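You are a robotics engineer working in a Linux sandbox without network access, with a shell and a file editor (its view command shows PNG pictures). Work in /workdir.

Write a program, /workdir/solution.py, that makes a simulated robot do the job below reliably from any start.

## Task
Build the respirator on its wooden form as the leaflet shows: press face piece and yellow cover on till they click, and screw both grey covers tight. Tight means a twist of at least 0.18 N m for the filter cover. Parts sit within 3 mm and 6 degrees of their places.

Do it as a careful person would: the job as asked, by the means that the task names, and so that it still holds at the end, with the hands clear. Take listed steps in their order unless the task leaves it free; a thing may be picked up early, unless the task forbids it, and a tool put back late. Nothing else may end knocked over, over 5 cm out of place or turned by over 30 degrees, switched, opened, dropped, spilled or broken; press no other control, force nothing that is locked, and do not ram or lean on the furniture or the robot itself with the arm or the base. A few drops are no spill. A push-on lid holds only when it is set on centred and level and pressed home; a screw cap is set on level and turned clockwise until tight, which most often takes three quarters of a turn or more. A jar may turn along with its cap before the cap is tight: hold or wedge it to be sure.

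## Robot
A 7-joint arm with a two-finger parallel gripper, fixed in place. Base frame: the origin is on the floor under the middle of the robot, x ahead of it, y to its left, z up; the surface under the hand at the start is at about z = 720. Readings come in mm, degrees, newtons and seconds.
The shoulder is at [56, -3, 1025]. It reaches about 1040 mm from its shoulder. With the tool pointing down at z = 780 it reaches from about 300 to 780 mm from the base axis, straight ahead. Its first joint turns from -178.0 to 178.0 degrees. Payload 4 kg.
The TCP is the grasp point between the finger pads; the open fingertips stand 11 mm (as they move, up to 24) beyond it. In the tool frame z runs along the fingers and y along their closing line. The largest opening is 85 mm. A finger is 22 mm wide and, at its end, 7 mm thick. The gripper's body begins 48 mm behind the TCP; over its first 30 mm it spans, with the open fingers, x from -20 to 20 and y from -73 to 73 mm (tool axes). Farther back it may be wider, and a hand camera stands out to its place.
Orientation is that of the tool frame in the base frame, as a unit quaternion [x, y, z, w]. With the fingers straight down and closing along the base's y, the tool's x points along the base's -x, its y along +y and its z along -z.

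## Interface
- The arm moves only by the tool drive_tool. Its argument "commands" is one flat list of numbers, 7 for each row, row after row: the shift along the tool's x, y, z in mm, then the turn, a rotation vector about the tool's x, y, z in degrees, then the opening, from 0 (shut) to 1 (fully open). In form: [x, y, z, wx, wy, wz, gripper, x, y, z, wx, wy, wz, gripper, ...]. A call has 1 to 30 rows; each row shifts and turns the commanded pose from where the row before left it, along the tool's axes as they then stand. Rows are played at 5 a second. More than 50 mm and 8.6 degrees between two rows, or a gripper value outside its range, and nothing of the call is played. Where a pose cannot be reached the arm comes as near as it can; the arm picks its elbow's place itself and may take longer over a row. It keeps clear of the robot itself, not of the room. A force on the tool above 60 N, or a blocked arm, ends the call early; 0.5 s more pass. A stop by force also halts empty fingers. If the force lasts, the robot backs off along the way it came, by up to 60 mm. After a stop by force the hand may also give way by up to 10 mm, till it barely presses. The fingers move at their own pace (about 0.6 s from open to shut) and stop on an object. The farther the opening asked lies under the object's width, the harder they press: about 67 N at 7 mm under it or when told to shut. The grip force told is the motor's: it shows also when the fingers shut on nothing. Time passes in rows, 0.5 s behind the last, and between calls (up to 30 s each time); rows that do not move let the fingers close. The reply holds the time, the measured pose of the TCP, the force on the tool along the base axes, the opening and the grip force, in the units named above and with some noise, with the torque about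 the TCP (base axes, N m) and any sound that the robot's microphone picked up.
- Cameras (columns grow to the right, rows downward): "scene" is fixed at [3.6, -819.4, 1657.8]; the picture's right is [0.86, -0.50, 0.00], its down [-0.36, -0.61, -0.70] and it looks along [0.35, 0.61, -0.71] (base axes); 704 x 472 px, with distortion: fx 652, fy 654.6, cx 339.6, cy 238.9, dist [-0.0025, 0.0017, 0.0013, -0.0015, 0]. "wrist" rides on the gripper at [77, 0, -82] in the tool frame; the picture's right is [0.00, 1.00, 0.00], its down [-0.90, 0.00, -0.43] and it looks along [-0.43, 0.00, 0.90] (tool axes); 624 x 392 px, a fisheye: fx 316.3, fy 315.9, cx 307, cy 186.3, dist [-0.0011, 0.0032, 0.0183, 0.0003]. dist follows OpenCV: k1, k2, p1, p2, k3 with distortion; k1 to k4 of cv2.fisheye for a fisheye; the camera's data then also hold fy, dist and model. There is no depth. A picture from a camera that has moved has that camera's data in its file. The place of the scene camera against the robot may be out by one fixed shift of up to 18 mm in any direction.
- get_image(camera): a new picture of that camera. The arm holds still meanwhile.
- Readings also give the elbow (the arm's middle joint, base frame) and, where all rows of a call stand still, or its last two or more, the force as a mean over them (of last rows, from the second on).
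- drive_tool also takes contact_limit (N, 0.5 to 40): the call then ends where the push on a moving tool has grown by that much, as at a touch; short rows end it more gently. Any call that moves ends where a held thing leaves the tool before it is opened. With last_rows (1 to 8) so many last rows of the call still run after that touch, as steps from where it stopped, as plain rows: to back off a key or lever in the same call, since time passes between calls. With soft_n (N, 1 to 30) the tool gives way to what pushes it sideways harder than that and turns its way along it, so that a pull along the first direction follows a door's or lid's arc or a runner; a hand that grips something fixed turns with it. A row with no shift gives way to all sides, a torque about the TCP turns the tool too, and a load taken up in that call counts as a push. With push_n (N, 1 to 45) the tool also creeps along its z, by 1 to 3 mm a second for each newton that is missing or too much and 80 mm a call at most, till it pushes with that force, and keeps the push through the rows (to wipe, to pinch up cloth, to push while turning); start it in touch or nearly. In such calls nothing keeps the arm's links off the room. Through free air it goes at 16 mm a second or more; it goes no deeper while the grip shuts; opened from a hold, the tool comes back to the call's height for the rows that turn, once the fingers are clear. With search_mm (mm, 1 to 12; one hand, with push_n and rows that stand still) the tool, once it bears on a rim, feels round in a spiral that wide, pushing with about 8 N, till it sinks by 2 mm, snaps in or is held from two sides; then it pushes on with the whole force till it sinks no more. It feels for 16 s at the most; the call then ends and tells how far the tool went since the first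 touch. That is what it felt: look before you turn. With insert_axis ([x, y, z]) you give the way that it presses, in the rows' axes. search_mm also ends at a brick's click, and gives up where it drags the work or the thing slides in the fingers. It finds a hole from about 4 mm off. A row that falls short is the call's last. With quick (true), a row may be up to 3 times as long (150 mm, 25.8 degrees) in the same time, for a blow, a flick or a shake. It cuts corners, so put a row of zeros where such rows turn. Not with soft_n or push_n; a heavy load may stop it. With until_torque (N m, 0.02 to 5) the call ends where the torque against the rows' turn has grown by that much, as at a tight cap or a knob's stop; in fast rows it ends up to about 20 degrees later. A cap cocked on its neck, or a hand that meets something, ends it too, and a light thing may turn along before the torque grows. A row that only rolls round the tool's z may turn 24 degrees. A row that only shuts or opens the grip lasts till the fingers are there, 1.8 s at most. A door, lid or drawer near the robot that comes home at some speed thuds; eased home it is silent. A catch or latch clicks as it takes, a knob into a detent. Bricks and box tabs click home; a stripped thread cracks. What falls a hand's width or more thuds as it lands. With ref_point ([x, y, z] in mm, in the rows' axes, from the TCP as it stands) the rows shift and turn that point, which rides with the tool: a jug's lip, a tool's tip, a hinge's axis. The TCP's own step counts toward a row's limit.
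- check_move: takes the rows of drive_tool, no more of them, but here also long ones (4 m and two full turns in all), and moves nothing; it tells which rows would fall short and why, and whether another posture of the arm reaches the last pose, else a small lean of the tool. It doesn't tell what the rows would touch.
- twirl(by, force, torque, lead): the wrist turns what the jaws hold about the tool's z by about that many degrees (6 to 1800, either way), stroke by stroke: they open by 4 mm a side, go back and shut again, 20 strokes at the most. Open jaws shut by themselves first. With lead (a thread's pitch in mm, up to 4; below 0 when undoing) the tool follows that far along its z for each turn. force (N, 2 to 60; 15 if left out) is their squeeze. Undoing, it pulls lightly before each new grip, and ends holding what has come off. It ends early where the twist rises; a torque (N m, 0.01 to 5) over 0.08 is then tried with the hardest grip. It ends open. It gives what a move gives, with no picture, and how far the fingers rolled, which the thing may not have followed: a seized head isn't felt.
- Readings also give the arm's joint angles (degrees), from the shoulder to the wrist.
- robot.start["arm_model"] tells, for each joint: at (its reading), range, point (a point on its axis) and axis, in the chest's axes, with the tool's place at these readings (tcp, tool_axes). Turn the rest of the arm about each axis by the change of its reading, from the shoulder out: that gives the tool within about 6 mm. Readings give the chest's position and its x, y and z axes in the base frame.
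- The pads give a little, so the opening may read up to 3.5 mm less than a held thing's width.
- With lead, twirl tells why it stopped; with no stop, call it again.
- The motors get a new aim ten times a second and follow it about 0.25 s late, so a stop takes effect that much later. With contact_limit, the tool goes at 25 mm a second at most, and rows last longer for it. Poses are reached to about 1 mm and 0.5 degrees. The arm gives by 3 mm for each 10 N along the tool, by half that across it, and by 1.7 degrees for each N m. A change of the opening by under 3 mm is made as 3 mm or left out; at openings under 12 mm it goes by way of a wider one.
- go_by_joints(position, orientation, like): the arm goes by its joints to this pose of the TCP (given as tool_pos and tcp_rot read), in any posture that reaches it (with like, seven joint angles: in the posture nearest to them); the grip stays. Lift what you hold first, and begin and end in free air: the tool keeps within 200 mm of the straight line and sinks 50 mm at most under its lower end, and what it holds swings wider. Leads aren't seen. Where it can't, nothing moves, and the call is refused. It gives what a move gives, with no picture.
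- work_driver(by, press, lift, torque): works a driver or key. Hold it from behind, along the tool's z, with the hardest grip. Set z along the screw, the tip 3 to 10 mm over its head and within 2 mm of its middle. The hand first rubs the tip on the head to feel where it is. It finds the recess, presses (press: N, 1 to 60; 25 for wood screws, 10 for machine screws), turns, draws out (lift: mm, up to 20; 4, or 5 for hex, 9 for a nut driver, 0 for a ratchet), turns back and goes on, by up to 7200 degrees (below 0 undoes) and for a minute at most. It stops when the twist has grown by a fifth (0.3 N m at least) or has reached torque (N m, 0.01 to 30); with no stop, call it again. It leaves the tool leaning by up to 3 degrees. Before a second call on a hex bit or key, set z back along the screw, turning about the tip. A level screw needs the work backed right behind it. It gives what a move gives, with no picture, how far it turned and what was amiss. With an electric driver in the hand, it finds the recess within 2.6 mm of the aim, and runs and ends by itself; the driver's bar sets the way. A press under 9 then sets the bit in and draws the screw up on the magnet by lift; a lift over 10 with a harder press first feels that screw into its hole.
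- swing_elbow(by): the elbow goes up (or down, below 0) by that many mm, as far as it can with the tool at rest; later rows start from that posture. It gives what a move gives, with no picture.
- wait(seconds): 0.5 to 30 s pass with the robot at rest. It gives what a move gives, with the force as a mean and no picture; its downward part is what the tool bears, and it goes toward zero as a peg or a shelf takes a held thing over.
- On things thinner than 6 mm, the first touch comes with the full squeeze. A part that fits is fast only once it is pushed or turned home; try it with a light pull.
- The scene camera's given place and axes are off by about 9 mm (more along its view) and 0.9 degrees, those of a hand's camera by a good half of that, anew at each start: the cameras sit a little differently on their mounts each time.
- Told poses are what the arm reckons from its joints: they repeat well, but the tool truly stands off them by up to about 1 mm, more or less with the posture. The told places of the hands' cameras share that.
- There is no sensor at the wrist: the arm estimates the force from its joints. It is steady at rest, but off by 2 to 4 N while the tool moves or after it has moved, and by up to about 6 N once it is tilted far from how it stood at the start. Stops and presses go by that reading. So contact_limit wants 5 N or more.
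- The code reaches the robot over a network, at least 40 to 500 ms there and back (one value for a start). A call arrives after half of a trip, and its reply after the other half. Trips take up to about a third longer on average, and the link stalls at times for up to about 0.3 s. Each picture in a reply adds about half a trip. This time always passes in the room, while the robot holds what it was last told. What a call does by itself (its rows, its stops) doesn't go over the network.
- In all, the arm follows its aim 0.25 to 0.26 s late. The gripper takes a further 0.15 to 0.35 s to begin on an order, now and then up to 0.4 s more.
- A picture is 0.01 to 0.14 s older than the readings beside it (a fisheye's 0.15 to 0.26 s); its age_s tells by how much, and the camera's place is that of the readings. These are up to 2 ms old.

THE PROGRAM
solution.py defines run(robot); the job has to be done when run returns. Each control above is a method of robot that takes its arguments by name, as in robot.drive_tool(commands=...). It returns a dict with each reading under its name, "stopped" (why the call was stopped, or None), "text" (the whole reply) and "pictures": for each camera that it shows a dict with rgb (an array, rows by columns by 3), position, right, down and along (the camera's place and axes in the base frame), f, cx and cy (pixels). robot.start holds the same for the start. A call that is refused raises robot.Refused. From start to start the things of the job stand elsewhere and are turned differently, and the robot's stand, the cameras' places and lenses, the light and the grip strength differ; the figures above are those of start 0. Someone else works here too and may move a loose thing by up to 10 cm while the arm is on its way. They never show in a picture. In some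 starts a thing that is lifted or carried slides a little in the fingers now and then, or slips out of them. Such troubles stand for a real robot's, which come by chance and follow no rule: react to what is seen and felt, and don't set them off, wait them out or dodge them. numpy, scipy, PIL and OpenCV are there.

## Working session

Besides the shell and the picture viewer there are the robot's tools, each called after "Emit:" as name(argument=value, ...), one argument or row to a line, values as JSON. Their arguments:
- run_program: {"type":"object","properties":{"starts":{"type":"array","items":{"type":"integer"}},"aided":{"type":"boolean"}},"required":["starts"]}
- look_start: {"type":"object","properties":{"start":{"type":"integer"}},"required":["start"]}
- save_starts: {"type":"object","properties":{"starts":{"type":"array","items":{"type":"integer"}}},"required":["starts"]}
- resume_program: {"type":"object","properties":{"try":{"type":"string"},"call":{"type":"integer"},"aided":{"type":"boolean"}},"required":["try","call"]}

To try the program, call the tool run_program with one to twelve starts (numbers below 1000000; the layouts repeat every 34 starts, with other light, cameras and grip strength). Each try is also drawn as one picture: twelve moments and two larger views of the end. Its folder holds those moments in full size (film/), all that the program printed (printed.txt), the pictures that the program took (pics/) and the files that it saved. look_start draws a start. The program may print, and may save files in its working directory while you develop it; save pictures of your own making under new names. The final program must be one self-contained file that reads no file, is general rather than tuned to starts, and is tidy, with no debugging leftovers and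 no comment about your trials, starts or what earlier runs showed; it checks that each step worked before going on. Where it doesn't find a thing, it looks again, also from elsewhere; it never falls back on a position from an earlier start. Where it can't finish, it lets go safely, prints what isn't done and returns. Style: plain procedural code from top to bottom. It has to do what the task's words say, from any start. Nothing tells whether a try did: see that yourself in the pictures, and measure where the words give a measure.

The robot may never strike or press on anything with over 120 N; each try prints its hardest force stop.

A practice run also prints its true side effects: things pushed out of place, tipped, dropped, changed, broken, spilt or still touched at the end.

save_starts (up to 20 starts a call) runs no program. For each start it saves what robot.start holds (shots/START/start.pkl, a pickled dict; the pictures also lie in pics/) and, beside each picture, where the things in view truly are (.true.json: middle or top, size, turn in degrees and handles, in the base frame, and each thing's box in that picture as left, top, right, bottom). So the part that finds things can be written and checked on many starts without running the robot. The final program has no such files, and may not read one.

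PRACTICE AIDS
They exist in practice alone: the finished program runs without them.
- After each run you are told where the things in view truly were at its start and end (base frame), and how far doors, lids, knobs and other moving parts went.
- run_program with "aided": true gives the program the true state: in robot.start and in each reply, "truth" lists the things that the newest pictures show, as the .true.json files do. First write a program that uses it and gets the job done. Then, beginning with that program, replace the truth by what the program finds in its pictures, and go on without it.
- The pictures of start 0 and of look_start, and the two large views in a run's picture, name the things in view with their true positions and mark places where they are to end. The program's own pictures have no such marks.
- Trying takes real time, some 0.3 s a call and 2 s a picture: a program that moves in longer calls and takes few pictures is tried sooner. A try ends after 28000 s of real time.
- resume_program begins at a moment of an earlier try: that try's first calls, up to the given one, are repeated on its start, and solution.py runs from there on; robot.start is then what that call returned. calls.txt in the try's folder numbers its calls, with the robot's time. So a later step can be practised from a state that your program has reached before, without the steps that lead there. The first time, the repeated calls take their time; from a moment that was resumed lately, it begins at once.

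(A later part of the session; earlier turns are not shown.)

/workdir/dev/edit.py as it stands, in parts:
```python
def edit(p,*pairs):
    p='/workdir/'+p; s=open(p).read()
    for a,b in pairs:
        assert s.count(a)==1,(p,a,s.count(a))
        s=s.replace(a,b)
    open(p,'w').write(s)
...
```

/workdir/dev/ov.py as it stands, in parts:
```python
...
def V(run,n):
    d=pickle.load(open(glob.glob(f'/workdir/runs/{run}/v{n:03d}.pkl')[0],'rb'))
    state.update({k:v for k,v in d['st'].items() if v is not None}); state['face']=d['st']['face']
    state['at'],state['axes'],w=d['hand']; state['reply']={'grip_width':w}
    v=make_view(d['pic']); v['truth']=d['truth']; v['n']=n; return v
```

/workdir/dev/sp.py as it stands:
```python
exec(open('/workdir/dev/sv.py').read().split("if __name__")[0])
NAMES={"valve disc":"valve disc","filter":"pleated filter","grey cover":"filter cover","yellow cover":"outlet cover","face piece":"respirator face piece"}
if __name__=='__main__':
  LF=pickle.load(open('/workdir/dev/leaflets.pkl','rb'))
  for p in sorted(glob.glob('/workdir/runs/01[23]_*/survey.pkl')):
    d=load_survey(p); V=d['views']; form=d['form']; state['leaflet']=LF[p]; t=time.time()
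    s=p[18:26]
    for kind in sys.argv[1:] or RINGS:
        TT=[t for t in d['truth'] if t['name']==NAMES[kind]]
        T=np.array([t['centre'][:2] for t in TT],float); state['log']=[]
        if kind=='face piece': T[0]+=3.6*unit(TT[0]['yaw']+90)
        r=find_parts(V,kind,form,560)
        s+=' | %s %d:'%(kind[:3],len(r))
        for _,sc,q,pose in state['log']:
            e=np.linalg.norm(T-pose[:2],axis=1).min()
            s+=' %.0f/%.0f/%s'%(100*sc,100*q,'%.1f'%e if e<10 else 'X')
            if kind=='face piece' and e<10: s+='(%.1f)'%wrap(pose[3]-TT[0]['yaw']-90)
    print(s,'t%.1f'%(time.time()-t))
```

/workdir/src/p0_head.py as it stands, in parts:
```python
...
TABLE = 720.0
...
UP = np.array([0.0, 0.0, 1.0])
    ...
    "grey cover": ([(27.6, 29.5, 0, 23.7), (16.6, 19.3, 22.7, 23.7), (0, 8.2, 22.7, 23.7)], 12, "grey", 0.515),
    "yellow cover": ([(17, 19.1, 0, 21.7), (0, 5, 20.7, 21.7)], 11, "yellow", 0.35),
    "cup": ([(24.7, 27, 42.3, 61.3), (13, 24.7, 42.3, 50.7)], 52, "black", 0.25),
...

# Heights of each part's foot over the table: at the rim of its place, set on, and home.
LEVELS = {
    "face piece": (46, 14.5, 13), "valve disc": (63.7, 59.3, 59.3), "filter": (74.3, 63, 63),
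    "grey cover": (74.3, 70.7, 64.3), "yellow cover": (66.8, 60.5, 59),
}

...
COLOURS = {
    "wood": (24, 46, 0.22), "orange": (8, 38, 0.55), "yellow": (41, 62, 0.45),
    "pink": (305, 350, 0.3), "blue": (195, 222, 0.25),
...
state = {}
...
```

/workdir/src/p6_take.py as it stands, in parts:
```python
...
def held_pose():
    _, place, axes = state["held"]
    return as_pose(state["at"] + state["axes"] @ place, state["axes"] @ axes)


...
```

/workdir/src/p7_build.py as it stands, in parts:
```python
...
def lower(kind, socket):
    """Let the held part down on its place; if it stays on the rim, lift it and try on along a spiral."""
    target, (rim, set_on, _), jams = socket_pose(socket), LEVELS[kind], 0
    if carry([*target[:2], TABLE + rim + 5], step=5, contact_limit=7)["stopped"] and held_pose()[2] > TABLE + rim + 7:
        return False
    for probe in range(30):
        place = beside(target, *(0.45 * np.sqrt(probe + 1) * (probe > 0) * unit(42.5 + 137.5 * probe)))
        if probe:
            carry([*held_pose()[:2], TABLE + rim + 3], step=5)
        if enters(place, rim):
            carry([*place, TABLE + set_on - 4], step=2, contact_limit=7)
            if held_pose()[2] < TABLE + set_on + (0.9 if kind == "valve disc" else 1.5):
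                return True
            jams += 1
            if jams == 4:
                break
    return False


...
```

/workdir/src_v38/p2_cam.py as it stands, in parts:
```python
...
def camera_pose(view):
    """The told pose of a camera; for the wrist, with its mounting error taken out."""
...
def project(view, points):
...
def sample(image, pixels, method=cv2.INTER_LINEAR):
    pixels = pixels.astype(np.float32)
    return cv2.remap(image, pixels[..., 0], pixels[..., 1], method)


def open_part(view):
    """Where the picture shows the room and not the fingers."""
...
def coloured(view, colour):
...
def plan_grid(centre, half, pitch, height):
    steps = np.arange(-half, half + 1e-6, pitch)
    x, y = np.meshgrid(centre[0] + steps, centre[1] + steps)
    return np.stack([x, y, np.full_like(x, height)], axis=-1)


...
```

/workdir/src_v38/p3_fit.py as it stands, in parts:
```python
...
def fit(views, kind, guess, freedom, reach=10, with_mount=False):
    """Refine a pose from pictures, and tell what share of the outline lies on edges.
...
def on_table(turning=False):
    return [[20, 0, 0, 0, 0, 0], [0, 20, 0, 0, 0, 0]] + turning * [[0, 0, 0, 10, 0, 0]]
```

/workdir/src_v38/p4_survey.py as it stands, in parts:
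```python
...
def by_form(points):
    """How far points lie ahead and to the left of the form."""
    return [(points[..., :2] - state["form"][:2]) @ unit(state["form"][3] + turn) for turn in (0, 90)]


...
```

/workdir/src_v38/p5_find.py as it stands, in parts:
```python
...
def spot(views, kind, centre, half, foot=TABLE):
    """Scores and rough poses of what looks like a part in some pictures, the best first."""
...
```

View /workdir/dev/t.png

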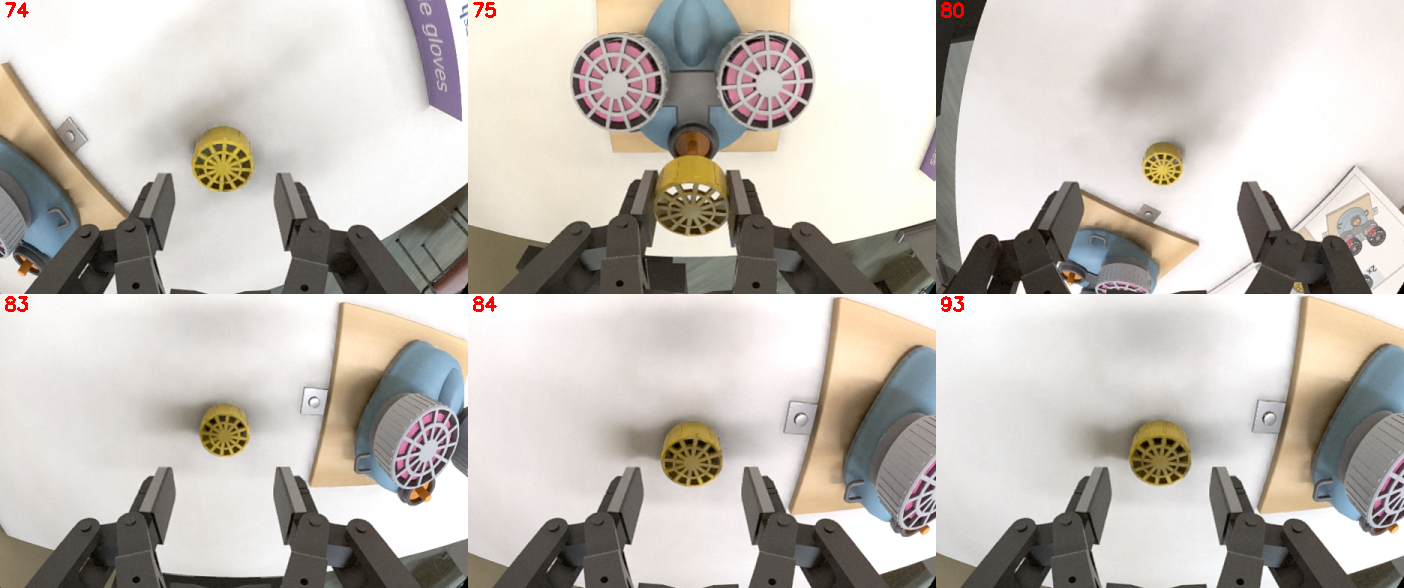

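```bash
cd /workdir; cat > dev/t16.py <<'E'
exec(open('/workdir/dev/ov.py').read())
for n in (74,83,84,93):
    v=V('046_start84',n); t=[t for t in v['truth'] if t['name']=='outlet cover'][0]; c=np.array(t['centre'])
    for score,pose in spot([v],'yellow cover',c,150)[:3]:
        sight = camera_pose(v)[0] - pose[:3] - 21 * UP
        nearer, reach = np.array([*(sight / sight[2]), 0, 0, 0]), np.ceil(4 * v["f"] / np.linalg.norm(sight))
        p,q=fit([v],'yellow cover',pose,on_table()+[nearer],reach)
        print(n,score,pose[:2]-c[:2],p[:3]-c,q,reach)
    m=coloured(v,'yellow'); px=project(v,c+[0,0,10]).astype(int); h=v['hsv'][px[1]-30:px[1]+30,px[0]-30:px[0]+30].reshape(-1,3); print('   ',np.percentile(h,[10,50,90],axis=0).round(2).tolist())
E
python3 dev/t16.py
```

```text
74 0.8226565 [ 5.  -2.5] [  1.04  -0.79 -10.04] 0.8407079646017699 9.0
    [[38.98, 0.58, 0.19], [46.01, 0.78, 0.59], [47.5, 0.94, 0.71]]
83 0.8291679 [5. 0.] [  1.54  -0.68 -10.36] 0.7610619469026548 8.0
    [[34.42, 0.12, 0.17], [42.84, 0.75, 0.46], [44.82, 0.94, 0.79]]
84 0.3727781 [7.5 0. ] [  1.37  -1.19 -10.27] 0.8141592920353983 9.0
    [[35.47, 0.58, 0.12], [40.5, 0.71, 0.36], [42.24, 0.95, 0.51]]
93 0.708709 [7.5 0. ] [  1.59  -1.03 -10.09] 0.8053097345132744 9.0
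    [[36.23, 0.56, 0.11], [42.31, 0.71, 0.35], [44.45, 0.95, 0.49]]
```

```bash
cd /workdir; cat > dev/t17.py <<'E'
exec(open('/workdir/dev/ov.py').read())
import os
res={}
names={'outlet cover':(19,10),'valve disc':(12,-7),'pleated filter':(24,10)}
for d in sorted(glob.glob('runs/0[34]*_start*')):
    fs=sorted(glob.glob(d+'/v*.pkl'))
    if len(fs)<40: continue
    for f in fs[5::3]:
        try: v=V(os.path.basename(d),int(f[-7:-4]))
        except Exception as e: continue
        if v['model']!='fisheye': continue
        for t in v['truth']:
            if t['name'] in names and t['centre'][2]<745 and t['tilt']<5:
                r,h=names[t['name']]; c=np.array(t['centre'])+[0,0,h]
                if np.linalg.norm(camera_pose(v)[0]-c)>330: continue
                g=plan_grid(c,r,1.5,c[2]); inside=np.linalg.norm(g-c,axis=-1)<r-2
                px=project(v,g)
                if (sample(open_part(v),px)[inside]<0.9).any(): continue
                hsv=sample(v['hsv'],px,cv2.INTER_NEAREST)[inside]
                k=hsv[:,1]>(0.25 if 'filter' in t['name'] else 0.4)
                if k.mean()<0.4: continue
                res.setdefault(t['name'],[]).append((np.median(hsv[k,0]),np.median(hsv[k,1]),os.path.basename(d),v['n']))
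pickle.dump(res,open('dev/t17.pkl','wb'))
for k,a in res.items():
    h=np.array([x[0] for x in a]); s=np.array([x[1] for x in a]); print(k,len(h),'hue',np.percentile(h,[0,1,5,50,95,99,100]).round(1),'sat',np.percentile(s,[0,1,5,50,95,100]).round(2))
    print('  low',[(round(x[0]),x[2],x[3]) for x in sorted(a)[:6]]); print('  high',[(round(x[0]),x[2],x[3]) for x in sorted(a)[-6:]])
E
time python3 dev/t17.py
```

```text
valve disc 358 hue [22.9 23.2 23.8 25.5 27.1 27.9 31.3] sat [0.62 0.65 0.69 0.76 0.8  0.91]
  low [(23, '045_start51', 20), (23, '036_start36', 29), (23, '036_start36', 23), (23, '036_start38', 38), (23, '035_start1', 5), (23, '045_start70', 23)]
  high [(28, '045_start68', 14), (28, '035_start9', 29), (28, '046_start84', 32), (28, '036_start38', 35), (30, '046_start84', 41), (31, '046_start84', 5)]
outlet cover 260 hue [42.3 43.3 45.4 47.2 49.1 51.  51.3] sat [0.59 0.61 0.64 0.73 0.79 0.87]
  low [(42, '036_start38', 68), (43, '045_start72', 56), (43, '046_start84', 83), (43, '046_start84', 80), (44, '046_start84', 92), (45, '036_start38', 47)]
  high [(50, '036_start34', 17), (50, '036_start34', 41), (51, '045_start68', 50), (51, '039_start46', 38), (51, '045_start68', 41), (51, '045_start68', 17)]
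pleated filter 283 hue [324.5 325.4 326.4 328.8 332.2 334.9 339.3] sat [0.39 0.41 0.46 0.55 0.58 0.6 ]
  low [(325, '035_start9', 23), (325, '039_start50', 26), (325, '036_start37', 26), (325, '046_start82', 29), (326, '036_start37', 17), (326, '036_start43', 5)]
  high [(334, '036_start38', 47), (334, '036_start38', 53), (335, '046_start84', 47), (336, '046_start84', 47), (337, '036_start38', 41), (339, '046_start84', 59)]
real	0m17.484s
user	0m16.551s
sys	0m1.462s
```

```bash
cd /workdir; cat dev/t14.py; cat > dev/t18.py <<'E'
exec(open('/workdir/dev/ov.py').read())
import os
A=[]
for d in sorted(glob.glob('runs/04*_start*')):
    fs=sorted(glob.glob(d+'/v*.pkl'))
    if len(fs)<40: continue
    for f in fs[14::4]:
        v=V(os.path.basename(d),int(f[-7:-4]))
        if v['model']!='fisheye': continue
        g=plan_grid(state['form'],110,3,TABLE+9.8); a,l=by_form(g); ins=(np.maximum(abs(a),abs(l))<80)&(np.hypot(a,l)>80)
        px=project(v,g); ins&=sample(open_part(v),px)>0.9
        hsv=sample(v['hsv'],px,cv2.INTER_NEAREST)[ins]; k=(hsv[:,0]>15)&(hsv[:,0]<60)&(hsv[:,1]>0.15)
        if k.sum()>50:
            h=hsv[k]; A.append([np.median(h[:,0]),np.median(h[:,1]),((h[:,0]>41)&(h[:,1]>0.45)).mean(),((h[:,0]>37)&(h[:,1]>0.48)).mean(),((h[:,0]>36)&(h[:,1]>0.45)).mean()])
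np.set_printoptions(precision=2,suppress=True)
print(len(A)); print(np.percentile(A,[0,5,50,95,99,100],axis=0))
E
python3 dev/t18.py
```

```text
import sys,glob,pickle,os,time
os.environ['OMP_NUM_THREADS']='1'; os.environ['OPENBLAS_NUM_THREADS']='1'
import numpy as np
from multiprocessing import Pool
src=''.join(open(f).read() for f in sorted(glob.glob('/workdir/src/p*.py'),key=lambda f:f.replace('p5_','p5a')))
for a,b in zip(sys.argv[2::2],sys.argv[3::2]): assert a in src,a; src=src.replace(a,b)
G={}; exec(src,G); state=G['state']; G['cv2'].setNumThreads(1)
KIND=sys.argv[1]
N={"valve disc":"valve disc","filter":"pleated filter","grey cover":"filter cover","yellow cover":"outlet cover","face piece":"respirator face piece"}
def job(f):
    e=pickle.load(open(f,'rb')); views=[]; T=[]
    for n in range(e['n'],e['n']+3):
        d=pickle.load(open(os.path.dirname(f)+'/v%03d.pkl'%n,'rb'))
        state.clear(); state.update(d['st']); state['at'],state['axes'],w=d['hand']; state['reply']={'grip_width':w}
        views.append(G['make_view'](d['pic'])); T+=[t for t in d['truth'] if t['name']==N[KIND]]
    t0=time.time(); pose,m=G['how_it_lies'](views,KIND,e['guess']); mid=pose[:3]+G['SOLIDS'][KIND][1]*G['pose_axes'](pose)[:,2]
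    t=min(T,key=lambda t:np.linalg.norm(np.array(t['centre'][:2])-e['guess'][:2])) if T else None
    off=np.linalg.norm(np.array(t['centre'][:2])-e['guess'][:2]) if t else 999
    err=min([np.linalg.norm(np.array(t['centre'])-mid) for t in T]+[999])
    return (f[14:],m,off,err,t and t['tilt'],np.linalg.norm(pose[4:]),mid[2],time.time()-t0,pose)
fs=[f for f in sorted(glob.glob('/workdir/runs/0[2-9]*/e*.pkl')) if pickle.load(open(f,'rb'))['kind']==KIND]
with Pool(2) as p: R=p.map(job,fs)
pickle.dump(R,open('/workdir/dev/t14_%s.pkl'%KIND[:4],'wb'))
good=[r for r in R if r[3]<6]; bad=[r for r in R if r[3]>=6]
print('time %.1f'%np.mean([r[7] for r in R]),len(good),len(bad))
print('GOOD',' '.join('%.2f(t%d%s)'%(r[1],r[4],'' if abs(r[4]-r[5])<12 else '!%d'%r[5]) for r in sorted(good,key=lambda r:r[1])))
print('MISSED',' '.join('%.2f(off%d,t%d)'%(r[1],r[2],r[4]) for r in sorted(bad,key=lambda r:-r[1]) if r[2]<45))
print('FALSE',' '.join('%.2f(t%d,z%d)'%(r[1],r[5],r[6]) for r in sorted(bad,key=lambda r:-r[1])[:14] if r[2]>=45))
253
[[27.72  0.2   0.    0.    0.  ]
 [31.13  0.34  0.    0.    0.  ]
 [33.32  0.37  0.    0.    0.  ]
 [34.92  0.43  0.    0.    0.01]
 [35.55  0.45  0.03  0.04  0.04]
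 [40.76  0.47  0.05  0.05  0.09]]
```

```bash
cd /workdir; (time python3 dev/t14.py "yellow cover") 2>&1 | cut -c1-900; python3 dev/t14.py "yellow cover" '(41, 62, 0.45)' '(36, 62, 0.45)' | cut -c1-900
```

```text
time 2.2 27 1
GOOD 1.10(t0) 1.13(t0) 1.13(t0) 1.15(t0) 1.17(t0) 1.19(t0) 1.20(t90) 1.22(t90) 1.22(t0) 1.22(t90) 1.22(t90) 1.23(t90) 1.23(t90) 1.23(t90) 1.24(t90) 1.25(t90) 1.25(t90) 1.28(t90) 1.32(t180) 1.34(t180) 1.38(t90) 1.40(t180) 1.41(t180) 1.42(t90) 1.44(t180) 1.45(t90) 1.49(t90)
MISSED 
FALSE 1.41(t180,z732)

real	0m36.259s
user	1m3.646s
sys	0m0.638s
time 2.2 27 1
GOOD 1.13(t0) 1.16(t0) 1.17(t0) 1.18(t0) 1.19(t0) 1.20(t0) 1.22(t0) 1.22(t90) 1.22(t90) 1.23(t90) 1.24(t90) 1.25(t90) 1.25(t90) 1.26(t90) 1.26(t90) 1.26(t90) 1.27(t90) 1.29(t90) 1.31(t180) 1.32(t180) 1.38(t90) 1.38(t180) 1.40(t180) 1.42(t90) 1.42(t180) 1.45(t90) 1.49(t90)
MISSED 
FALSE 1.42(t180,z732)
```

```bash
cd /workdir; cp -r src src_v46; python3 - <<'E'
exec(open('dev/edit.py').read())
edit('src/p0_head.py',('"orange": (8, 38, 0.55), "yellow": (41, 62, 0.45)','"orange": (8, 36, 0.55), "yellow": (36, 62, 0.45)'),
 ('11, "yellow", 0.35)','11, "yellow", 0.32)'),
 ('''# Heights of each part's foot over the table: at the rim of its place, set on, and home.
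LEVELS = {
    "face piece": (46, 14.5, 13), "valve disc": (63.7, 59.3, 59.3), "filter": (74.3, 63, 63),
    "grey cover": (74.3, 70.7, 64.3), "yellow cover": (66.8, 60.5, 59),
}''','''# Heights of each part's foot over the table: at the rim of its place, set on, home, and the highest that is in.
LEVELS = {
    "face piece": (46, 14.5, 13, 21.5), "valve disc": (63.7, 59.3, 59.3, 60.2), "filter": (74.3, 63, 63, 64.5),
    "grey cover": (74.3, 70.7, 64.3, 72.2), "yellow cover": (66.8, 60.5, 59, 62),
}'''))
edit('src/p7_build.py',('target, (rim, set_on, _), jams','target, (rim, set_on, _, sunk), jams'),
 ('if held_pose()[2] < TABLE + set_on + (0.9 if kind == "valve disc" else 1.5):','if held_pose()[2] < TABLE + sunk:'))
E
grep -n "LEVELS" src/*.py dev/log.py; dev/build.sh dev/log.py; python3 dev/lint.py; awk 'length>120' src/*.py
```

```text
src/p0_head.py:82:LEVELS = {
src/p7_build.py:6:        return np.array([*beside(state["form"], 1.8, 0), TABLE + LEVELS["face piece"][2], *state["form"][3:]])
src/p7_build.py:12:    pose[2] = TABLE + LEVELS[kind][2]
src/p7_build.py:19:        state["sockets"][socket] = np.array([*place, TABLE + LEVELS["face piece"][2], face[3], 0, 0])
src/p7_build.py:62:    target, (rim, set_on, _, sunk), jams = socket_pose(socket), LEVELS[kind], 0
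src/p7_build.py:126:    pose[2] = TABLE + LEVELS["grey cover"][1]
src/p7_build.py:202:        state["face"] = np.array([*pose[:2], TABLE + LEVELS[kind][2], pose[3], 0, 0])
dev/log.py:49:    if 'force on the tool changed' in (reply.get('stopped') or '') and 'held' in state: _p('   touch',state['held'][0],'%.1f'%(held_pose()[2]-TABLE-LEVELS[state['held'][0]][1]))
unused top []
```

Emit:
run_program(
  starts=[84,86,87,102,103,104,105,106,107,108,109,110],
  aided=true,
)

```text
start 84: the program ran to its end; ended at 658 s after 338 calls; force stops 0; side effects: none; picture: runs/047_start84/film.png
truly, at the start (base frame, mm): valve disc middle [427.0, -36.0, 729.0], turned 166.0 degrees; valve disc middle [644.0, -188.0, 729.0], turned -37.0 degrees; valve disc middle [519.0, -301.0, 729.0], turned -39.0 degrees; pleated filter middle [361.0, -192.0, 731.0], turned 141.0 degrees; pleated filter middle [406.0, -424.0, 731.0], turned -116.0 degrees; respirator face piece middle [470.0, 116.0, 751.0], turned 60.0 degrees; filter cover middle [610.0, -290.0, 732.0], turned 115.0 degrees; filter cover middle [335.0, -293.0, 732.0], turned -119.0 degrees; outlet cover middle [435.0, -339.0, 731.0], turned 53.0 degrees; glove pack middle [460.0, -530.0, 739.0], turned -1.0 degrees; respirator leaflet middle [799.0, -70.0, 853.0], turned -91.0 degrees; thermometer box middle [460.0, -630.0, 740.0], turned 1.0 degrees
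truly, at the end (base frame, mm): valve disc middle [460.0, -149.0, 788.0], turned -9.0 degrees; pleated filter middle [513.0, -106.0, 794.0], turned 173.0 degrees; pleated filter middle [511.0, -194.0, 794.0], turned -56.0 degrees; respirator face piece middle [509.0, -150.0, 764.0], turned -91.0 degrees; filter cover middle [513.0, -106.0, 796.0], turned 133.0 degrees; filter cover middle [511.0, -194.0, 796.0], turned -80.0 degrees; outlet cover middle [460.0, -149.0, 790.0], turned 95.0 degrees; respirator leaflet middle [799.0, -70.0, 853.0], turned -91.0 degrees; glove pack middle [460.0, -530.0, 739.0], turned -1.0 degrees
truly, parts that move: brown carton left wall turns from 90 (shut) to 0 (open) degrees: 2 at the start, 2 to 2 on the way, 2 at the end; brown carton left bottom flap turns from 90 (shut) to 0 (open) degrees: 0 at the start, 0 to 0 on the way, 0 at the end; brown carton left top flap turns from 90 (shut) to 0 (open) degrees: 0 at the start, 0 to 0 on the way, 0 at the end; brown carton front bottom flap turns from 90 (shut) to 0 (open) degrees: 0 at the start, 0 to 0 on the way, 0 at the end
Beginning again with the face piece: the held thing left the tool.
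The respirator is built.
mount [ 3.5 -0.7 -4.2 -0.5  0.2  0.1] form [ 510.4 -150.1   -0. ]

start 86: the program ran to its end; ended at 565 s after 309 calls; force stops 0; side effects: none; picture: runs/047_start86/film.png
truly, at the start (base frame, mm): valve disc middle [628.0, 7.0, 729.0], turned 148.0 degrees; valve disc middle [358.0, -230.0, 729.0], turned -94.0 degrees; valve disc middle [543.0, 39.0, 729.0], turned 110.0 degrees; pleated filter middle [556.0, -422.0, 731.0], turned -164.0 degrees; pleated filter middle [652.0, -432.0, 731.0], turned 39.0 degrees; respirator face piece middle [415.0, 27.0, 751.0], turned 109.0 degrees; filter cover middle [620.0, -274.0, 732.0], turned -72.0 degrees; filter cover middle [642.0, -135.0, 732.0], turned -4.0 degrees; outlet cover middle [408.0, -354.0, 731.0], turned 96.0 degrees; glove pack middle [460.0, -530.0, 739.0], turned -1.0 degrees; thermometer box middle [460.0, -630.0, 740.0], turned 1.0 degrees
truly, at the end (base frame, mm): valve disc middle [460.0, -150.0, 788.0], turned 147.0 degrees; pleated filter middle [513.0, -106.0, 794.0], turned -124.0 degrees; pleated filter middle [511.0, -194.0, 794.0], turned 85.0 degrees; respirator face piece middle [509.0, -150.0, 764.0], turned -91.0 degrees; filter cover middle [511.0, -194.0, 796.0], turned -56.0 degrees; filter cover middle [513.0, -106.0, 796.0], turned 1.0 degrees; outlet cover middle [460.0, -149.0, 790.0], turned 141.0 degrees; respirator leaflet middle [816.0, -65.0, 853.0], turned -92.0 degrees; glove pack middle [460.0, -530.0, 739.0], turned -1.0 degrees
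truly, parts that move: brown carton left top flap turns from 90 (shut) to 0 (open) degrees: 0 at the start, 0 to 0 on the way, 0 at the end; brown carton left wall turns from 90 (shut) to 0 (open) degrees: 2 at the start, 2 to 2 on the way, 2 at the end; brown carton front top flap turns from 90 (shut) to 0 (open) degrees: 0 at the start, 0 to 0 on the way, 0 at the end; brown carton left bottom flap turns from 90 (shut) to 0 (open) degrees: 0 at the start, 0 to 0 on the way, 0 at the end
The respirator is built.
mount [ 3.1 -0.6 -5.8 -0.1  0.4 -0.5] form [ 510.1 -149.9   -0.1]

start 87: the program ran to its end; ended at 998 s after 481 calls; force stops 0; side effects: none; picture: runs/047_start87/film.png
truly, at the start (base frame, mm): valve disc middle [206.0, 605.0, 729.0], turned 129.0 degrees; valve disc middle [655.0, 479.0, 729.0], turned -117.0 degrees; valve disc middle [589.0, 520.0, 729.0], turned -153.0 degrees; pleated filter middle [452.0, 260.0, 731.0], turned 120.0 degrees; pleated filter middle [374.0, 284.0, 731.0], turned -134.0 degrees; respirator face piece middle [373.0, 535.0, 751.0], turned -161.0 degrees; filter cover middle [573.0, 129.0, 732.0], turned 82.0 degrees; filter cover middle [692.0, 162.0, 732.0], turned 102.0 degrees; outlet cover middle [677.0, 322.0, 731.0], turned 170.0 degrees
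truly, at the end (base frame, mm): valve disc middle [502.0, 361.0, 788.0], turned 97.0 degrees; pleated filter middle [508.0, 430.0, 794.0], turned 141.0 degrees; pleated filter middle [569.0, 365.0, 794.0], turned -121.0 degrees; respirator face piece middle [537.0, 395.0, 764.0], turned -46.0 degrees; filter cover middle [508.0, 429.0, 796.0], turned 166.0 degrees; filter cover middle [569.0, 366.0, 796.0], turned 122.0 degrees; outlet cover middle [501.0, 361.0, 790.0], turned -173.0 degrees; respirator leaflet middle [774.0, 577.0, 853.0], turned -39.0 degrees; glove pack middle [771.0, 92.0, 739.0], turned 44.0 degrees
truly, parts that move: brown carton left bottom flap turns from 90 (shut) to 0 (open) degrees: 0 at the start, 0 to 0 on the way, 0 at the end; brown carton left wall turns from 90 (shut) to 0 (open) degrees: 2 at the start, 2 to 2 on the way, 2 at the end; brown carton front top flap turns from 90 (shut) to 0 (open) degrees: 0 at the start, 0 to 0 on the way, 0 at the end
Beginning again with the filter: the held thing left the tool.
Beginning again with the grey cover: the grey cover has moved in the fingers.
Beginning again with the grey cover: the grey cover slipped out of the fingers.
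The respirator is built.
mount [ 4.  -1.2 -2.6 -0.4  0.1 -0.5] form [537.5 396.9  45.1]

start 102: the program ran to its end; ended at 508 s after 298 calls; force stops 0; side effects: none; picture: runs/047_start102/film.png
truly, at the start (base frame, mm): valve disc middle [599.0, 97.0, 729.0], turned 122.0 degrees; valve disc middle [400.0, -53.0, 729.0], turned -160.0 degrees; valve disc middle [445.0, 33.0, 729.0], turned 155.0 degrees; pleated filter middle [331.0, -163.0, 731.0], turned 156.0 degrees; pleated filter middle [447.0, -358.0, 731.0], turned -121.0 degrees; respirator face piece middle [409.0, 180.0, 751.0], turned -54.0 degrees; filter cover middle [595.0, -256.0, 732.0], turned 29.0 degrees; filter cover middle [342.0, -276.0, 732.0], turned -161.0 degrees; outlet cover middle [582.0, -371.0, 731.0], turned -10.0 degrees; glove pack middle [460.0, -480.0, 739.0], turned -1.0 degrees; thermometer box middle [460.0, -580.0, 740.0], turned 1.0 degrees
truly, at the end (base frame, mm): valve disc middle [460.0, -100.0, 788.0], turned 112.0 degrees; pleated filter middle [512.0, -56.0, 794.0], turned -173.0 degrees; pleated filter middle [512.0, -144.0, 794.0], turned -78.0 degrees; respirator face piece middle [509.0, -100.0, 764.0], turned -90.0 degrees; filter cover middle [512.0, -56.0, 796.0], turned 47.0 degrees; filter cover middle [512.0, -144.0, 796.0], turned -124.0 degrees; outlet cover middle [460.0, -100.0, 790.0], turned 26.0 degrees; respirator leaflet middle [787.0, -115.0, 853.0], turned -100.0 degrees; glove pack middle [460.0, -480.0, 739.0], turned -1.0 degrees
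truly, parts that move: brown carton left bottom flap turns from 90 (shut) to 0 (open) degrees: 0 at the start, 0 to 0 on the way, 0 at the end; brown carton left wall turns from 90 (shut) to 0 (open) degrees: 2 at the start, 2 to 2 on the way, 2 at the end; brown carton front bottom flap turns from 90 (shut) to 0 (open) degrees: 0 at the start, 0 to 0 on the way, 0 at the end; brown carton left top flap turns from 90 (shut) to 0 (open) degrees: 0 at the start, 0 to 0 on the way, 0 at the end; brown carton front top flap turns from 90 (shut) to 0 (open) degrees: 0 at the start, 0 to 0 on the way, 0 at the end
The respirator is built.
mount [ 5.9  1.6 -6.1  0.2 -0.1 -0.1] form [ 509.6 -101.1   -0.1]

start 103: the program ran to its end; ended at 783 s after 381 calls; force stops 0; side effects: none; picture: runs/047_start103/film.png
truly, at the start (base frame, mm): valve disc middle [445.0, 585.0, 729.0], turned -40.0 degrees; valve disc middle [520.0, 489.0, 729.0], turned 114.0 degrees; valve disc middle [425.0, 226.0, 729.0], turned -135.0 degrees; pleated filter middle [563.0, 109.0, 731.0], turned -21.0 degrees; pleated filter middle [676.0, 133.0, 731.0], turned -78.0 degrees; respirator face piece middle [356.0, 439.0, 751.0], turned 121.0 degrees; filter cover middle [629.0, 17.0, 732.0], turned 0.0 degrees; filter cover middle [597.0, 196.0, 732.0], turned -64.0 degrees; outlet cover middle [728.0, 256.0, 731.0], turned -52.0 degrees
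truly, at the end (base frame, mm): valve disc middle [537.0, 326.0, 788.0], turned -66.0 degrees; pleated filter middle [605.0, 331.0, 794.0], turned 11.0 degrees; pleated filter middle [543.0, 393.0, 794.0], turned -46.0 degrees; respirator face piece middle [572.0, 360.0, 764.0], turned -45.0 degrees; filter cover middle [605.0, 331.0, 796.0], turned 24.0 degrees; filter cover middle [543.0, 393.0, 796.0], turned -41.0 degrees; outlet cover middle [537.0, 326.0, 790.0], turned -28.0 degrees; respirator leaflet middle [710.0, 612.0, 853.0], turned -46.0 degrees; glove pack middle [806.0, 57.0, 739.0], turned 44.0 degrees
truly, parts that move: brown carton left bottom flap turns from 90 (shut) to 0 (open) degrees: 0 at the start, 0 to 0 on the way, 0 at the end; brown carton front bottom flap turns from 90 (shut) to 0 (open) degrees: 0 at the start, 0 to 0 on the way, 0 at the end
Beginning again with the valve disc: the held thing left the tool.
Beginning again with the grey cover: the grey cover slipped out of the fingers.
The respirator is built.
mount [-1.4 -3.2 -7.   0.  -0.3  0.2] form [572.9 360.8  45. ]

start 104: the program ran to its end; ended at 586 s after 330 calls; force stops 0; side effects: none; picture: runs/047_start104/film.png
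truly, at the start (base frame, mm): valve disc middle [498.0, 536.0, 729.0], turned -130.0 degrees; valve disc middle [432.0, 496.0, 729.0], turned -38.0 degrees; pleated filter middle [387.0, 358.0, 731.0], turned -168.0 degrees; pleated filter middle [714.0, 177.0, 731.0], turned -20.0 degrees; respirator face piece middle [248.0, 534.0, 751.0], turned 51.0 degrees; filter cover middle [574.0, 245.0, 732.0], turned -96.0 degrees; filter cover middle [839.0, 311.0, 732.0], turned 108.0 degrees; outlet cover middle [649.0, 287.0, 731.0], turned -22.0 degrees
truly, at the end (base frame, mm): valve disc middle [502.0, 361.0, 788.0], turned -99.0 degrees; pleated filter middle [507.0, 429.0, 794.0], turned -170.0 degrees; pleated filter middle [570.0, 367.0, 794.0], turned 10.0 degrees; respirator face piece middle [537.0, 395.0, 764.0], turned -45.0 degrees; filter cover middle [508.0, 428.0, 796.0], turned -28.0 degrees; filter cover middle [570.0, 366.0, 796.0], turned 83.0 degrees; outlet cover middle [502.0, 361.0, 790.0], turned 17.0 degrees; respirator leaflet middle [682.0, 560.0, 853.0], turned -44.0 degrees; glove pack middle [771.0, 92.0, 739.0], turned 44.0 degrees
truly, parts that move: brown carton left wall turns from 90 (shut) to 0 (open) degrees: 2 at the start, 2 to 2 on the way, 2 at the end; brown carton left top flap turns from 90 (shut) to 0 (open) degrees: 0 at the start, 0 to 0 on the way, 0 at the end; brown carton left bottom flap turns from 90 (shut) to 0 (open) degrees: 0 at the start, 0 to 0 on the way, 0 at the end; brown carton front top flap turns from 90 (shut) to 0 (open) degrees: 0 at the start, 0 to 0 on the way, 0 at the end
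The respirator is built.
mount [-2.2 -2.   2.  -0.   0.5 -0.1] form [537.2 396.1  44.9]

start 105: the program ran to its end; ended at 608 s after 362 calls; force stops 0; side effects: none; picture: runs/047_start105/film.png
truly, at the start (base frame, mm): valve disc middle [433.0, 464.0, 729.0], turned 19.0 degrees; valve disc middle [276.0, 515.0, 729.0], turned 59.0 degrees; valve disc middle [364.0, 164.0, 729.0], turned -125.0 degrees; pleated filter middle [624.0, 218.0, 731.0], turned -52.0 degrees; pleated filter middle [441.0, 129.0, 731.0], turned 21.0 degrees; respirator face piece middle [265.0, 358.0, 751.0], turned 40.0 degrees; filter cover middle [737.0, 148.0, 732.0], turned -4.0 degrees; filter cover middle [558.0, 128.0, 732.0], turned 48.0 degrees; outlet cover middle [581.0, 406.0, 731.0], turned 47.0 degrees; glove pack middle [735.0, -14.0, 739.0], turned 44.0 degrees; thermometer box middle [806.0, -85.0, 740.0], turned 46.0 degrees
truly, at the end (base frame, mm): valve disc middle [466.0, 255.0, 788.0], turned 38.0 degrees; pleated filter middle [473.0, 324.0, 794.0], turned -29.0 degrees; pleated filter middle [534.0, 260.0, 794.0], turned 53.0 degrees; respirator face piece middle [501.0, 289.0, 764.0], turned -46.0 degrees; filter cover middle [534.0, 260.0, 796.0], turned 16.0 degrees; filter cover middle [473.0, 323.0, 796.0], turned 65.0 degrees; outlet cover middle [466.0, 255.0, 790.0], turned 85.0 degrees; respirator leaflet middle [761.0, 421.0, 853.0], turned -45.0 degrees; glove pack middle [735.0, -14.0, 739.0], turned 44.0 degrees
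truly, parts that move: brown carton left top flap turns from 90 (shut) to 0 (open) degrees: 0 at the start, 0 to 0 on the way, 0 at the end; brown carton left wall turns from 90 (shut) to 0 (open) degrees: 2 at the start, 2 to 2 on the way, 2 at the end; brown carton front top flap turns from 90 (shut) to 0 (open) degrees: 0 at the start, 0 to 0 on the way, 0 at the end
Beginning again with the face piece: the held thing left the tool.
The respirator is built.
mount [ 1.8  2.1 -3.9 -0.1 -0.2 -0.1] form [501.9 290.   44.8]

start 106: the program ran to its end; ended at 501 s after 294 calls; force stops 0; side effects: none; picture: runs/047_start106/film.png
truly, at the start (base frame, mm): valve disc middle [315.0, 575.0, 729.0], turned 166.0 degrees; valve disc middle [349.0, 212.0, 729.0], turned 89.0 degrees; valve disc middle [425.0, 539.0, 729.0], turned 45.0 degrees; pleated filter middle [448.0, 235.0, 731.0], turned 68.0 degrees; pleated filter middle [602.0, 304.0, 731.0], turned -52.0 degrees; respirator face piece middle [288.0, 393.0, 751.0], turned -30.0 degrees; filter cover middle [612.0, 425.0, 732.0], turned -114.0 degrees; filter cover middle [699.0, 266.0, 732.0], turned -158.0 degrees; outlet cover middle [546.0, 207.0, 731.0], turned 134.0 degrees; glove pack middle [700.0, 92.0, 739.0], turned 44.0 degrees
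truly, at the end (base frame, mm): valve disc middle [431.0, 361.0, 788.0], turned 145.0 degrees; pleated filter middle [438.0, 429.0, 794.0], turned 81.0 degrees; pleated filter middle [499.0, 367.0, 794.0], turned -37.0 degrees; respirator face piece middle [466.0, 395.0, 764.0], turned -45.0 degrees; filter cover middle [437.0, 429.0, 796.0], turned -116.0 degrees; filter cover middle [499.0, 366.0, 796.0], turned -145.0 degrees; outlet cover middle [431.0, 361.0, 790.0], turned 157.0 degrees; respirator leaflet middle [651.0, 624.0, 853.0], turned -46.0 degrees; glove pack middle [700.0, 92.0, 739.0], turned 44.0 degrees
truly, parts that move: brown carton left top flap turns from 90 (shut) to 0 (open) degrees: 0 at the start, 0 to 0 on the way, 0 at the end; brown carton left wall turns from 90 (shut) to 0 (open) degrees: 2 at the start, 2 to 2 on the way, 2 at the end; brown carton front top flap turns from 90 (shut) to 0 (open) degrees: 0 at the start, 0 to 0 on the way, 0 at the end
The respirator is built.
mount [-1.8 -4.6 -4.9 -0.3 -0.   0.1] form [466.8 396.1  45. ]

start 107: the program ran to its end; ended at 949 s after 583 calls; force stops 0; side effects: none; picture: runs/047_start107/film.png
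truly, at the start (base frame, mm): valve disc middle [361.0, 566.0, 729.0], turned -174.0 degrees; valve disc middle [679.0, 391.0, 729.0], turned -93.0 degrees; valve disc middle [452.0, 270.0, 729.0], turned -41.0 degrees; pleated filter middle [728.0, 236.0, 731.0], turned -18.0 degrees; pleated filter middle [652.0, 319.0, 731.0], turned -175.0 degrees; respirator face piece middle [251.0, 500.0, 751.0], turned -34.0 degrees; filter cover middle [365.0, 299.0, 732.0], turned 65.0 degrees; filter cover middle [552.0, 264.0, 732.0], turned -20.0 degrees; outlet cover middle [584.0, 530.0, 731.0], turned -75.0 degrees
truly, at the end (base frame, mm): valve disc middle [466.0, 396.0, 788.0], turned 169.0 degrees; pleated filter middle [533.0, 402.0, 794.0], turned 10.0 degrees; pleated filter middle [472.0, 463.0, 794.0], turned -153.0 degrees; respirator face piece middle [501.0, 431.0, 764.0], turned -45.0 degrees; filter cover middle [534.0, 402.0, 796.0], turned 56.0 degrees; filter cover middle [472.0, 464.0, 796.0], turned -13.0 degrees; outlet cover middle [466.0, 396.0, 790.0], turned -85.0 degrees; respirator leaflet middle [758.0, 619.0, 853.0], turned -46.0 degrees; glove pack middle [735.0, 127.0, 739.0], turned 44.0 degrees
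truly, parts that move: brown carton left wall turns from 90 (shut) to 0 (open) degrees: 2 at the start, 2 to 2 on the way, 2 at the end; brown carton left bottom flap turns from 90 (shut) to 0 (open) degrees: 0 at the start, 0 to 0 on the way, 0 at the end; brown carton left top flap turns from 90 (shut) to 0 (open) degrees: 0 at the start, 0 to 0 on the way, 0 at the end; brown carton front top flap turns from 90 (shut) to 0 (open) degrees: 0 at the start, 0 to 0 on the way, 0 at the end; brown carton front bottom flap turns from 90 (shut) to 0 (open) degrees: 0 at the start, 0 to 0 on the way, 0 at the end
Beginning again with the valve disc: the valve disc is not home.
Beginning again with the valve disc: the valve disc has moved in the fingers.
Beginning again with the filter: the filter is not where it was seen.
Beginning again with the filter: the filter did not sink into its place.
The respirator is built.
mount [ 2.8  5.4  8.5  0.2  0.1 -0.3] form [502.5 432.3  45.3]

start 108: the program ran to its end; ended at 546 s after 328 calls; force stops 0; side effects: none; picture: runs/047_start108/film.png
truly, at the start (base frame, mm): valve disc middle [439.0, 440.0, 729.0], turned -8.0 degrees; valve disc middle [466.0, 383.0, 729.0], turned 139.0 degrees; valve disc middle [582.0, 67.0, 729.0], turned -4.0 degrees; pleated filter middle [662.0, -14.0, 731.0], turned -35.0 degrees; pleated filter middle [729.0, 219.0, 731.0], turned 16.0 degrees; respirator face piece middle [273.0, 382.0, 751.0], turned -147.0 degrees; filter cover middle [477.0, 52.0, 732.0], turned -29.0 degrees; filter cover middle [790.0, 97.0, 732.0], turned 128.0 degrees; outlet cover middle [392.0, 294.0, 731.0], turned 4.0 degrees
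truly, at the end (base frame, mm): valve disc middle [502.0, 219.0, 788.0], turned -13.0 degrees; pleated filter middle [570.0, 225.0, 794.0], turned 11.0 degrees; pleated filter middle [507.0, 287.0, 794.0], turned 42.0 degrees; respirator face piece middle [536.0, 254.0, 764.0], turned -45.0 degrees; filter cover middle [508.0, 287.0, 796.0], turned 0.0 degrees; filter cover middle [570.0, 225.0, 796.0], turned 166.0 degrees; outlet cover middle [502.0, 220.0, 790.0], turned 48.0 degrees; respirator leaflet middle [731.0, 455.0, 853.0], turned -46.0 degrees; glove pack middle [771.0, -49.0, 739.0], turned 44.0 degrees
truly, parts that move: brown carton left wall turns from 90 (shut) to 0 (open) degrees: 2 at the start, 2 to 2 on the way, 2 at the end; brown carton left bottom flap turns from 90 (shut) to 0 (open) degrees: 0 at the start, 0 to 0 on the way, 0 at the end; brown carton front bottom flap turns from 90 (shut) to 0 (open) degrees: 0 at the start, 0 to 0 on the way, 0 at the end; brown carton left top flap turns from 90 (shut) to 0 (open) degrees: 0 at the start, 0 to 0 on the way, 0 at the end; brown carton front top flap turns from 90 (shut) to 0 (open) degrees: 0 at the start, 0 to 0 on the way, 0 at the end
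The respirator is built.
mount [-2.9  2.3 -8.2  0.  -0.5 -0.1] form [537.4 254.4  45. ]

start 109: the program ran to its end; ended at 699 s after 396 calls; force stops 0; side effects: none; picture: runs/047_start109/film.png
truly, at the start (base frame, mm): valve disc middle [687.0, 327.0, 729.0], turned 57.0 degrees; valve disc middle [275.0, 602.0, 729.0], turned -100.0 degrees; valve disc middle [345.0, 268.0, 729.0], turned 165.0 degrees; pleated filter middle [324.0, 193.0, 731.0], turned -65.0 degrees; pleated filter middle [592.0, 51.0, 731.0], turned 40.0 degrees; respirator face piece middle [271.0, 370.0, 751.0], turned -41.0 degrees; filter cover middle [815.0, 174.0, 732.0], turned 127.0 degrees; filter cover middle [658.0, 158.0, 732.0], turned -135.0 degrees; outlet cover middle [744.0, 230.0, 731.0], turned -104.0 degrees
truly, at the end (base frame, mm): valve disc middle [466.0, 254.0, 788.0], turned -91.0 degrees; pleated filter middle [473.0, 323.0, 794.0], turned -56.0 degrees; pleated filter middle [534.0, 261.0, 794.0], turned 109.0 degrees; respirator face piece middle [501.0, 289.0, 764.0], turned -45.0 degrees; filter cover middle [535.0, 261.0, 796.0], turned 153.0 degrees; filter cover middle [472.0, 322.0, 796.0], turned -115.0 degrees; outlet cover middle [467.0, 254.0, 790.0], turned -73.0 degrees; respirator leaflet middle [711.0, 513.0, 853.0], turned -43.0 degrees; glove pack middle [735.0, -14.0, 739.0], turned 44.0 degrees
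truly, parts that move: brown carton left top flap turns from 90 (shut) to 0 (open) degrees: 0 at the start, 0 to 0 on the way, 0 at the end; brown carton left wall turns from 90 (shut) to 0 (open) degrees: 2 at the start, 2 to 2 on the way, 2 at the end; brown carton front top flap turns from 90 (shut) to 0 (open) degrees: 0 at the start, 0 to 0 on the way, 0 at the end; brown carton left bottom flap turns from 90 (shut) to 0 (open) degrees: 0 at the start, 0 to 0 on the way, 0 at the end
Beginning again with the filter: the filter did not sink into its place.
The respirator is built.
mount [ 2.6  2.  -5.8  0.1  0.  -0.1] form [502.6 289.   44.9]

start 110: the program ran to its end; ended at 568 s after 308 calls; force stops 0; side effects: none; picture: runs/047_start110/film.png
truly, at the start (base frame, mm): valve disc middle [395.0, 328.0, 729.0], turned 10.0 degrees; valve disc middle [470.0, 424.0, 729.0], turned -139.0 degrees; valve disc middle [442.0, 506.0, 729.0], turned 25.0 degrees; pleated filter middle [679.0, 128.0, 731.0], turned 10.0 degrees; pleated filter middle [582.0, 51.0, 731.0], turned 102.0 degrees; respirator face piece middle [305.0, 415.0, 751.0], turned 150.0 degrees; filter cover middle [383.0, 241.0, 732.0], turned -128.0 degrees; filter cover middle [457.0, 66.0, 732.0], turned 89.0 degrees; outlet cover middle [725.0, 67.0, 731.0], turned -70.0 degrees
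truly, at the end (base frame, mm): valve disc middle [502.0, 220.0, 788.0], turned 15.0 degrees; pleated filter middle [508.0, 288.0, 794.0], turned 52.0 degrees; pleated filter middle [569.0, 225.0, 794.0], turned 141.0 degrees; respirator face piece middle [536.0, 254.0, 764.0], turned -46.0 degrees; filter cover middle [508.0, 288.0, 796.0], turned -139.0 degrees; filter cover middle [570.0, 225.0, 796.0], turned 115.0 degrees; outlet cover middle [502.0, 220.0, 790.0], turned -32.0 degrees; respirator leaflet middle [788.0, 394.0, 853.0], turned -51.0 degrees; glove pack middle [771.0, -49.0, 739.0], turned 44.0 degrees
truly, parts that move: brown carton left bottom flap turns from 90 (shut) to 0 (open) degrees: 0 at the start, 0 to 0 on the way, 0 at the end; brown carton left wall turns from 90 (shut) to 0 (open) degrees: 2 at the start, 2 to 2 on the way, 2 at the end; brown carton front top flap turns from 90 (shut) to 0 (open) degrees: 0 at the start, 0 to 0 on the way, 0 at the end
The respirator is built.
mount [ 2.2  1.2 -2.3  0.2  0.2 -0.1] form [537.  255.2  44.9]
```

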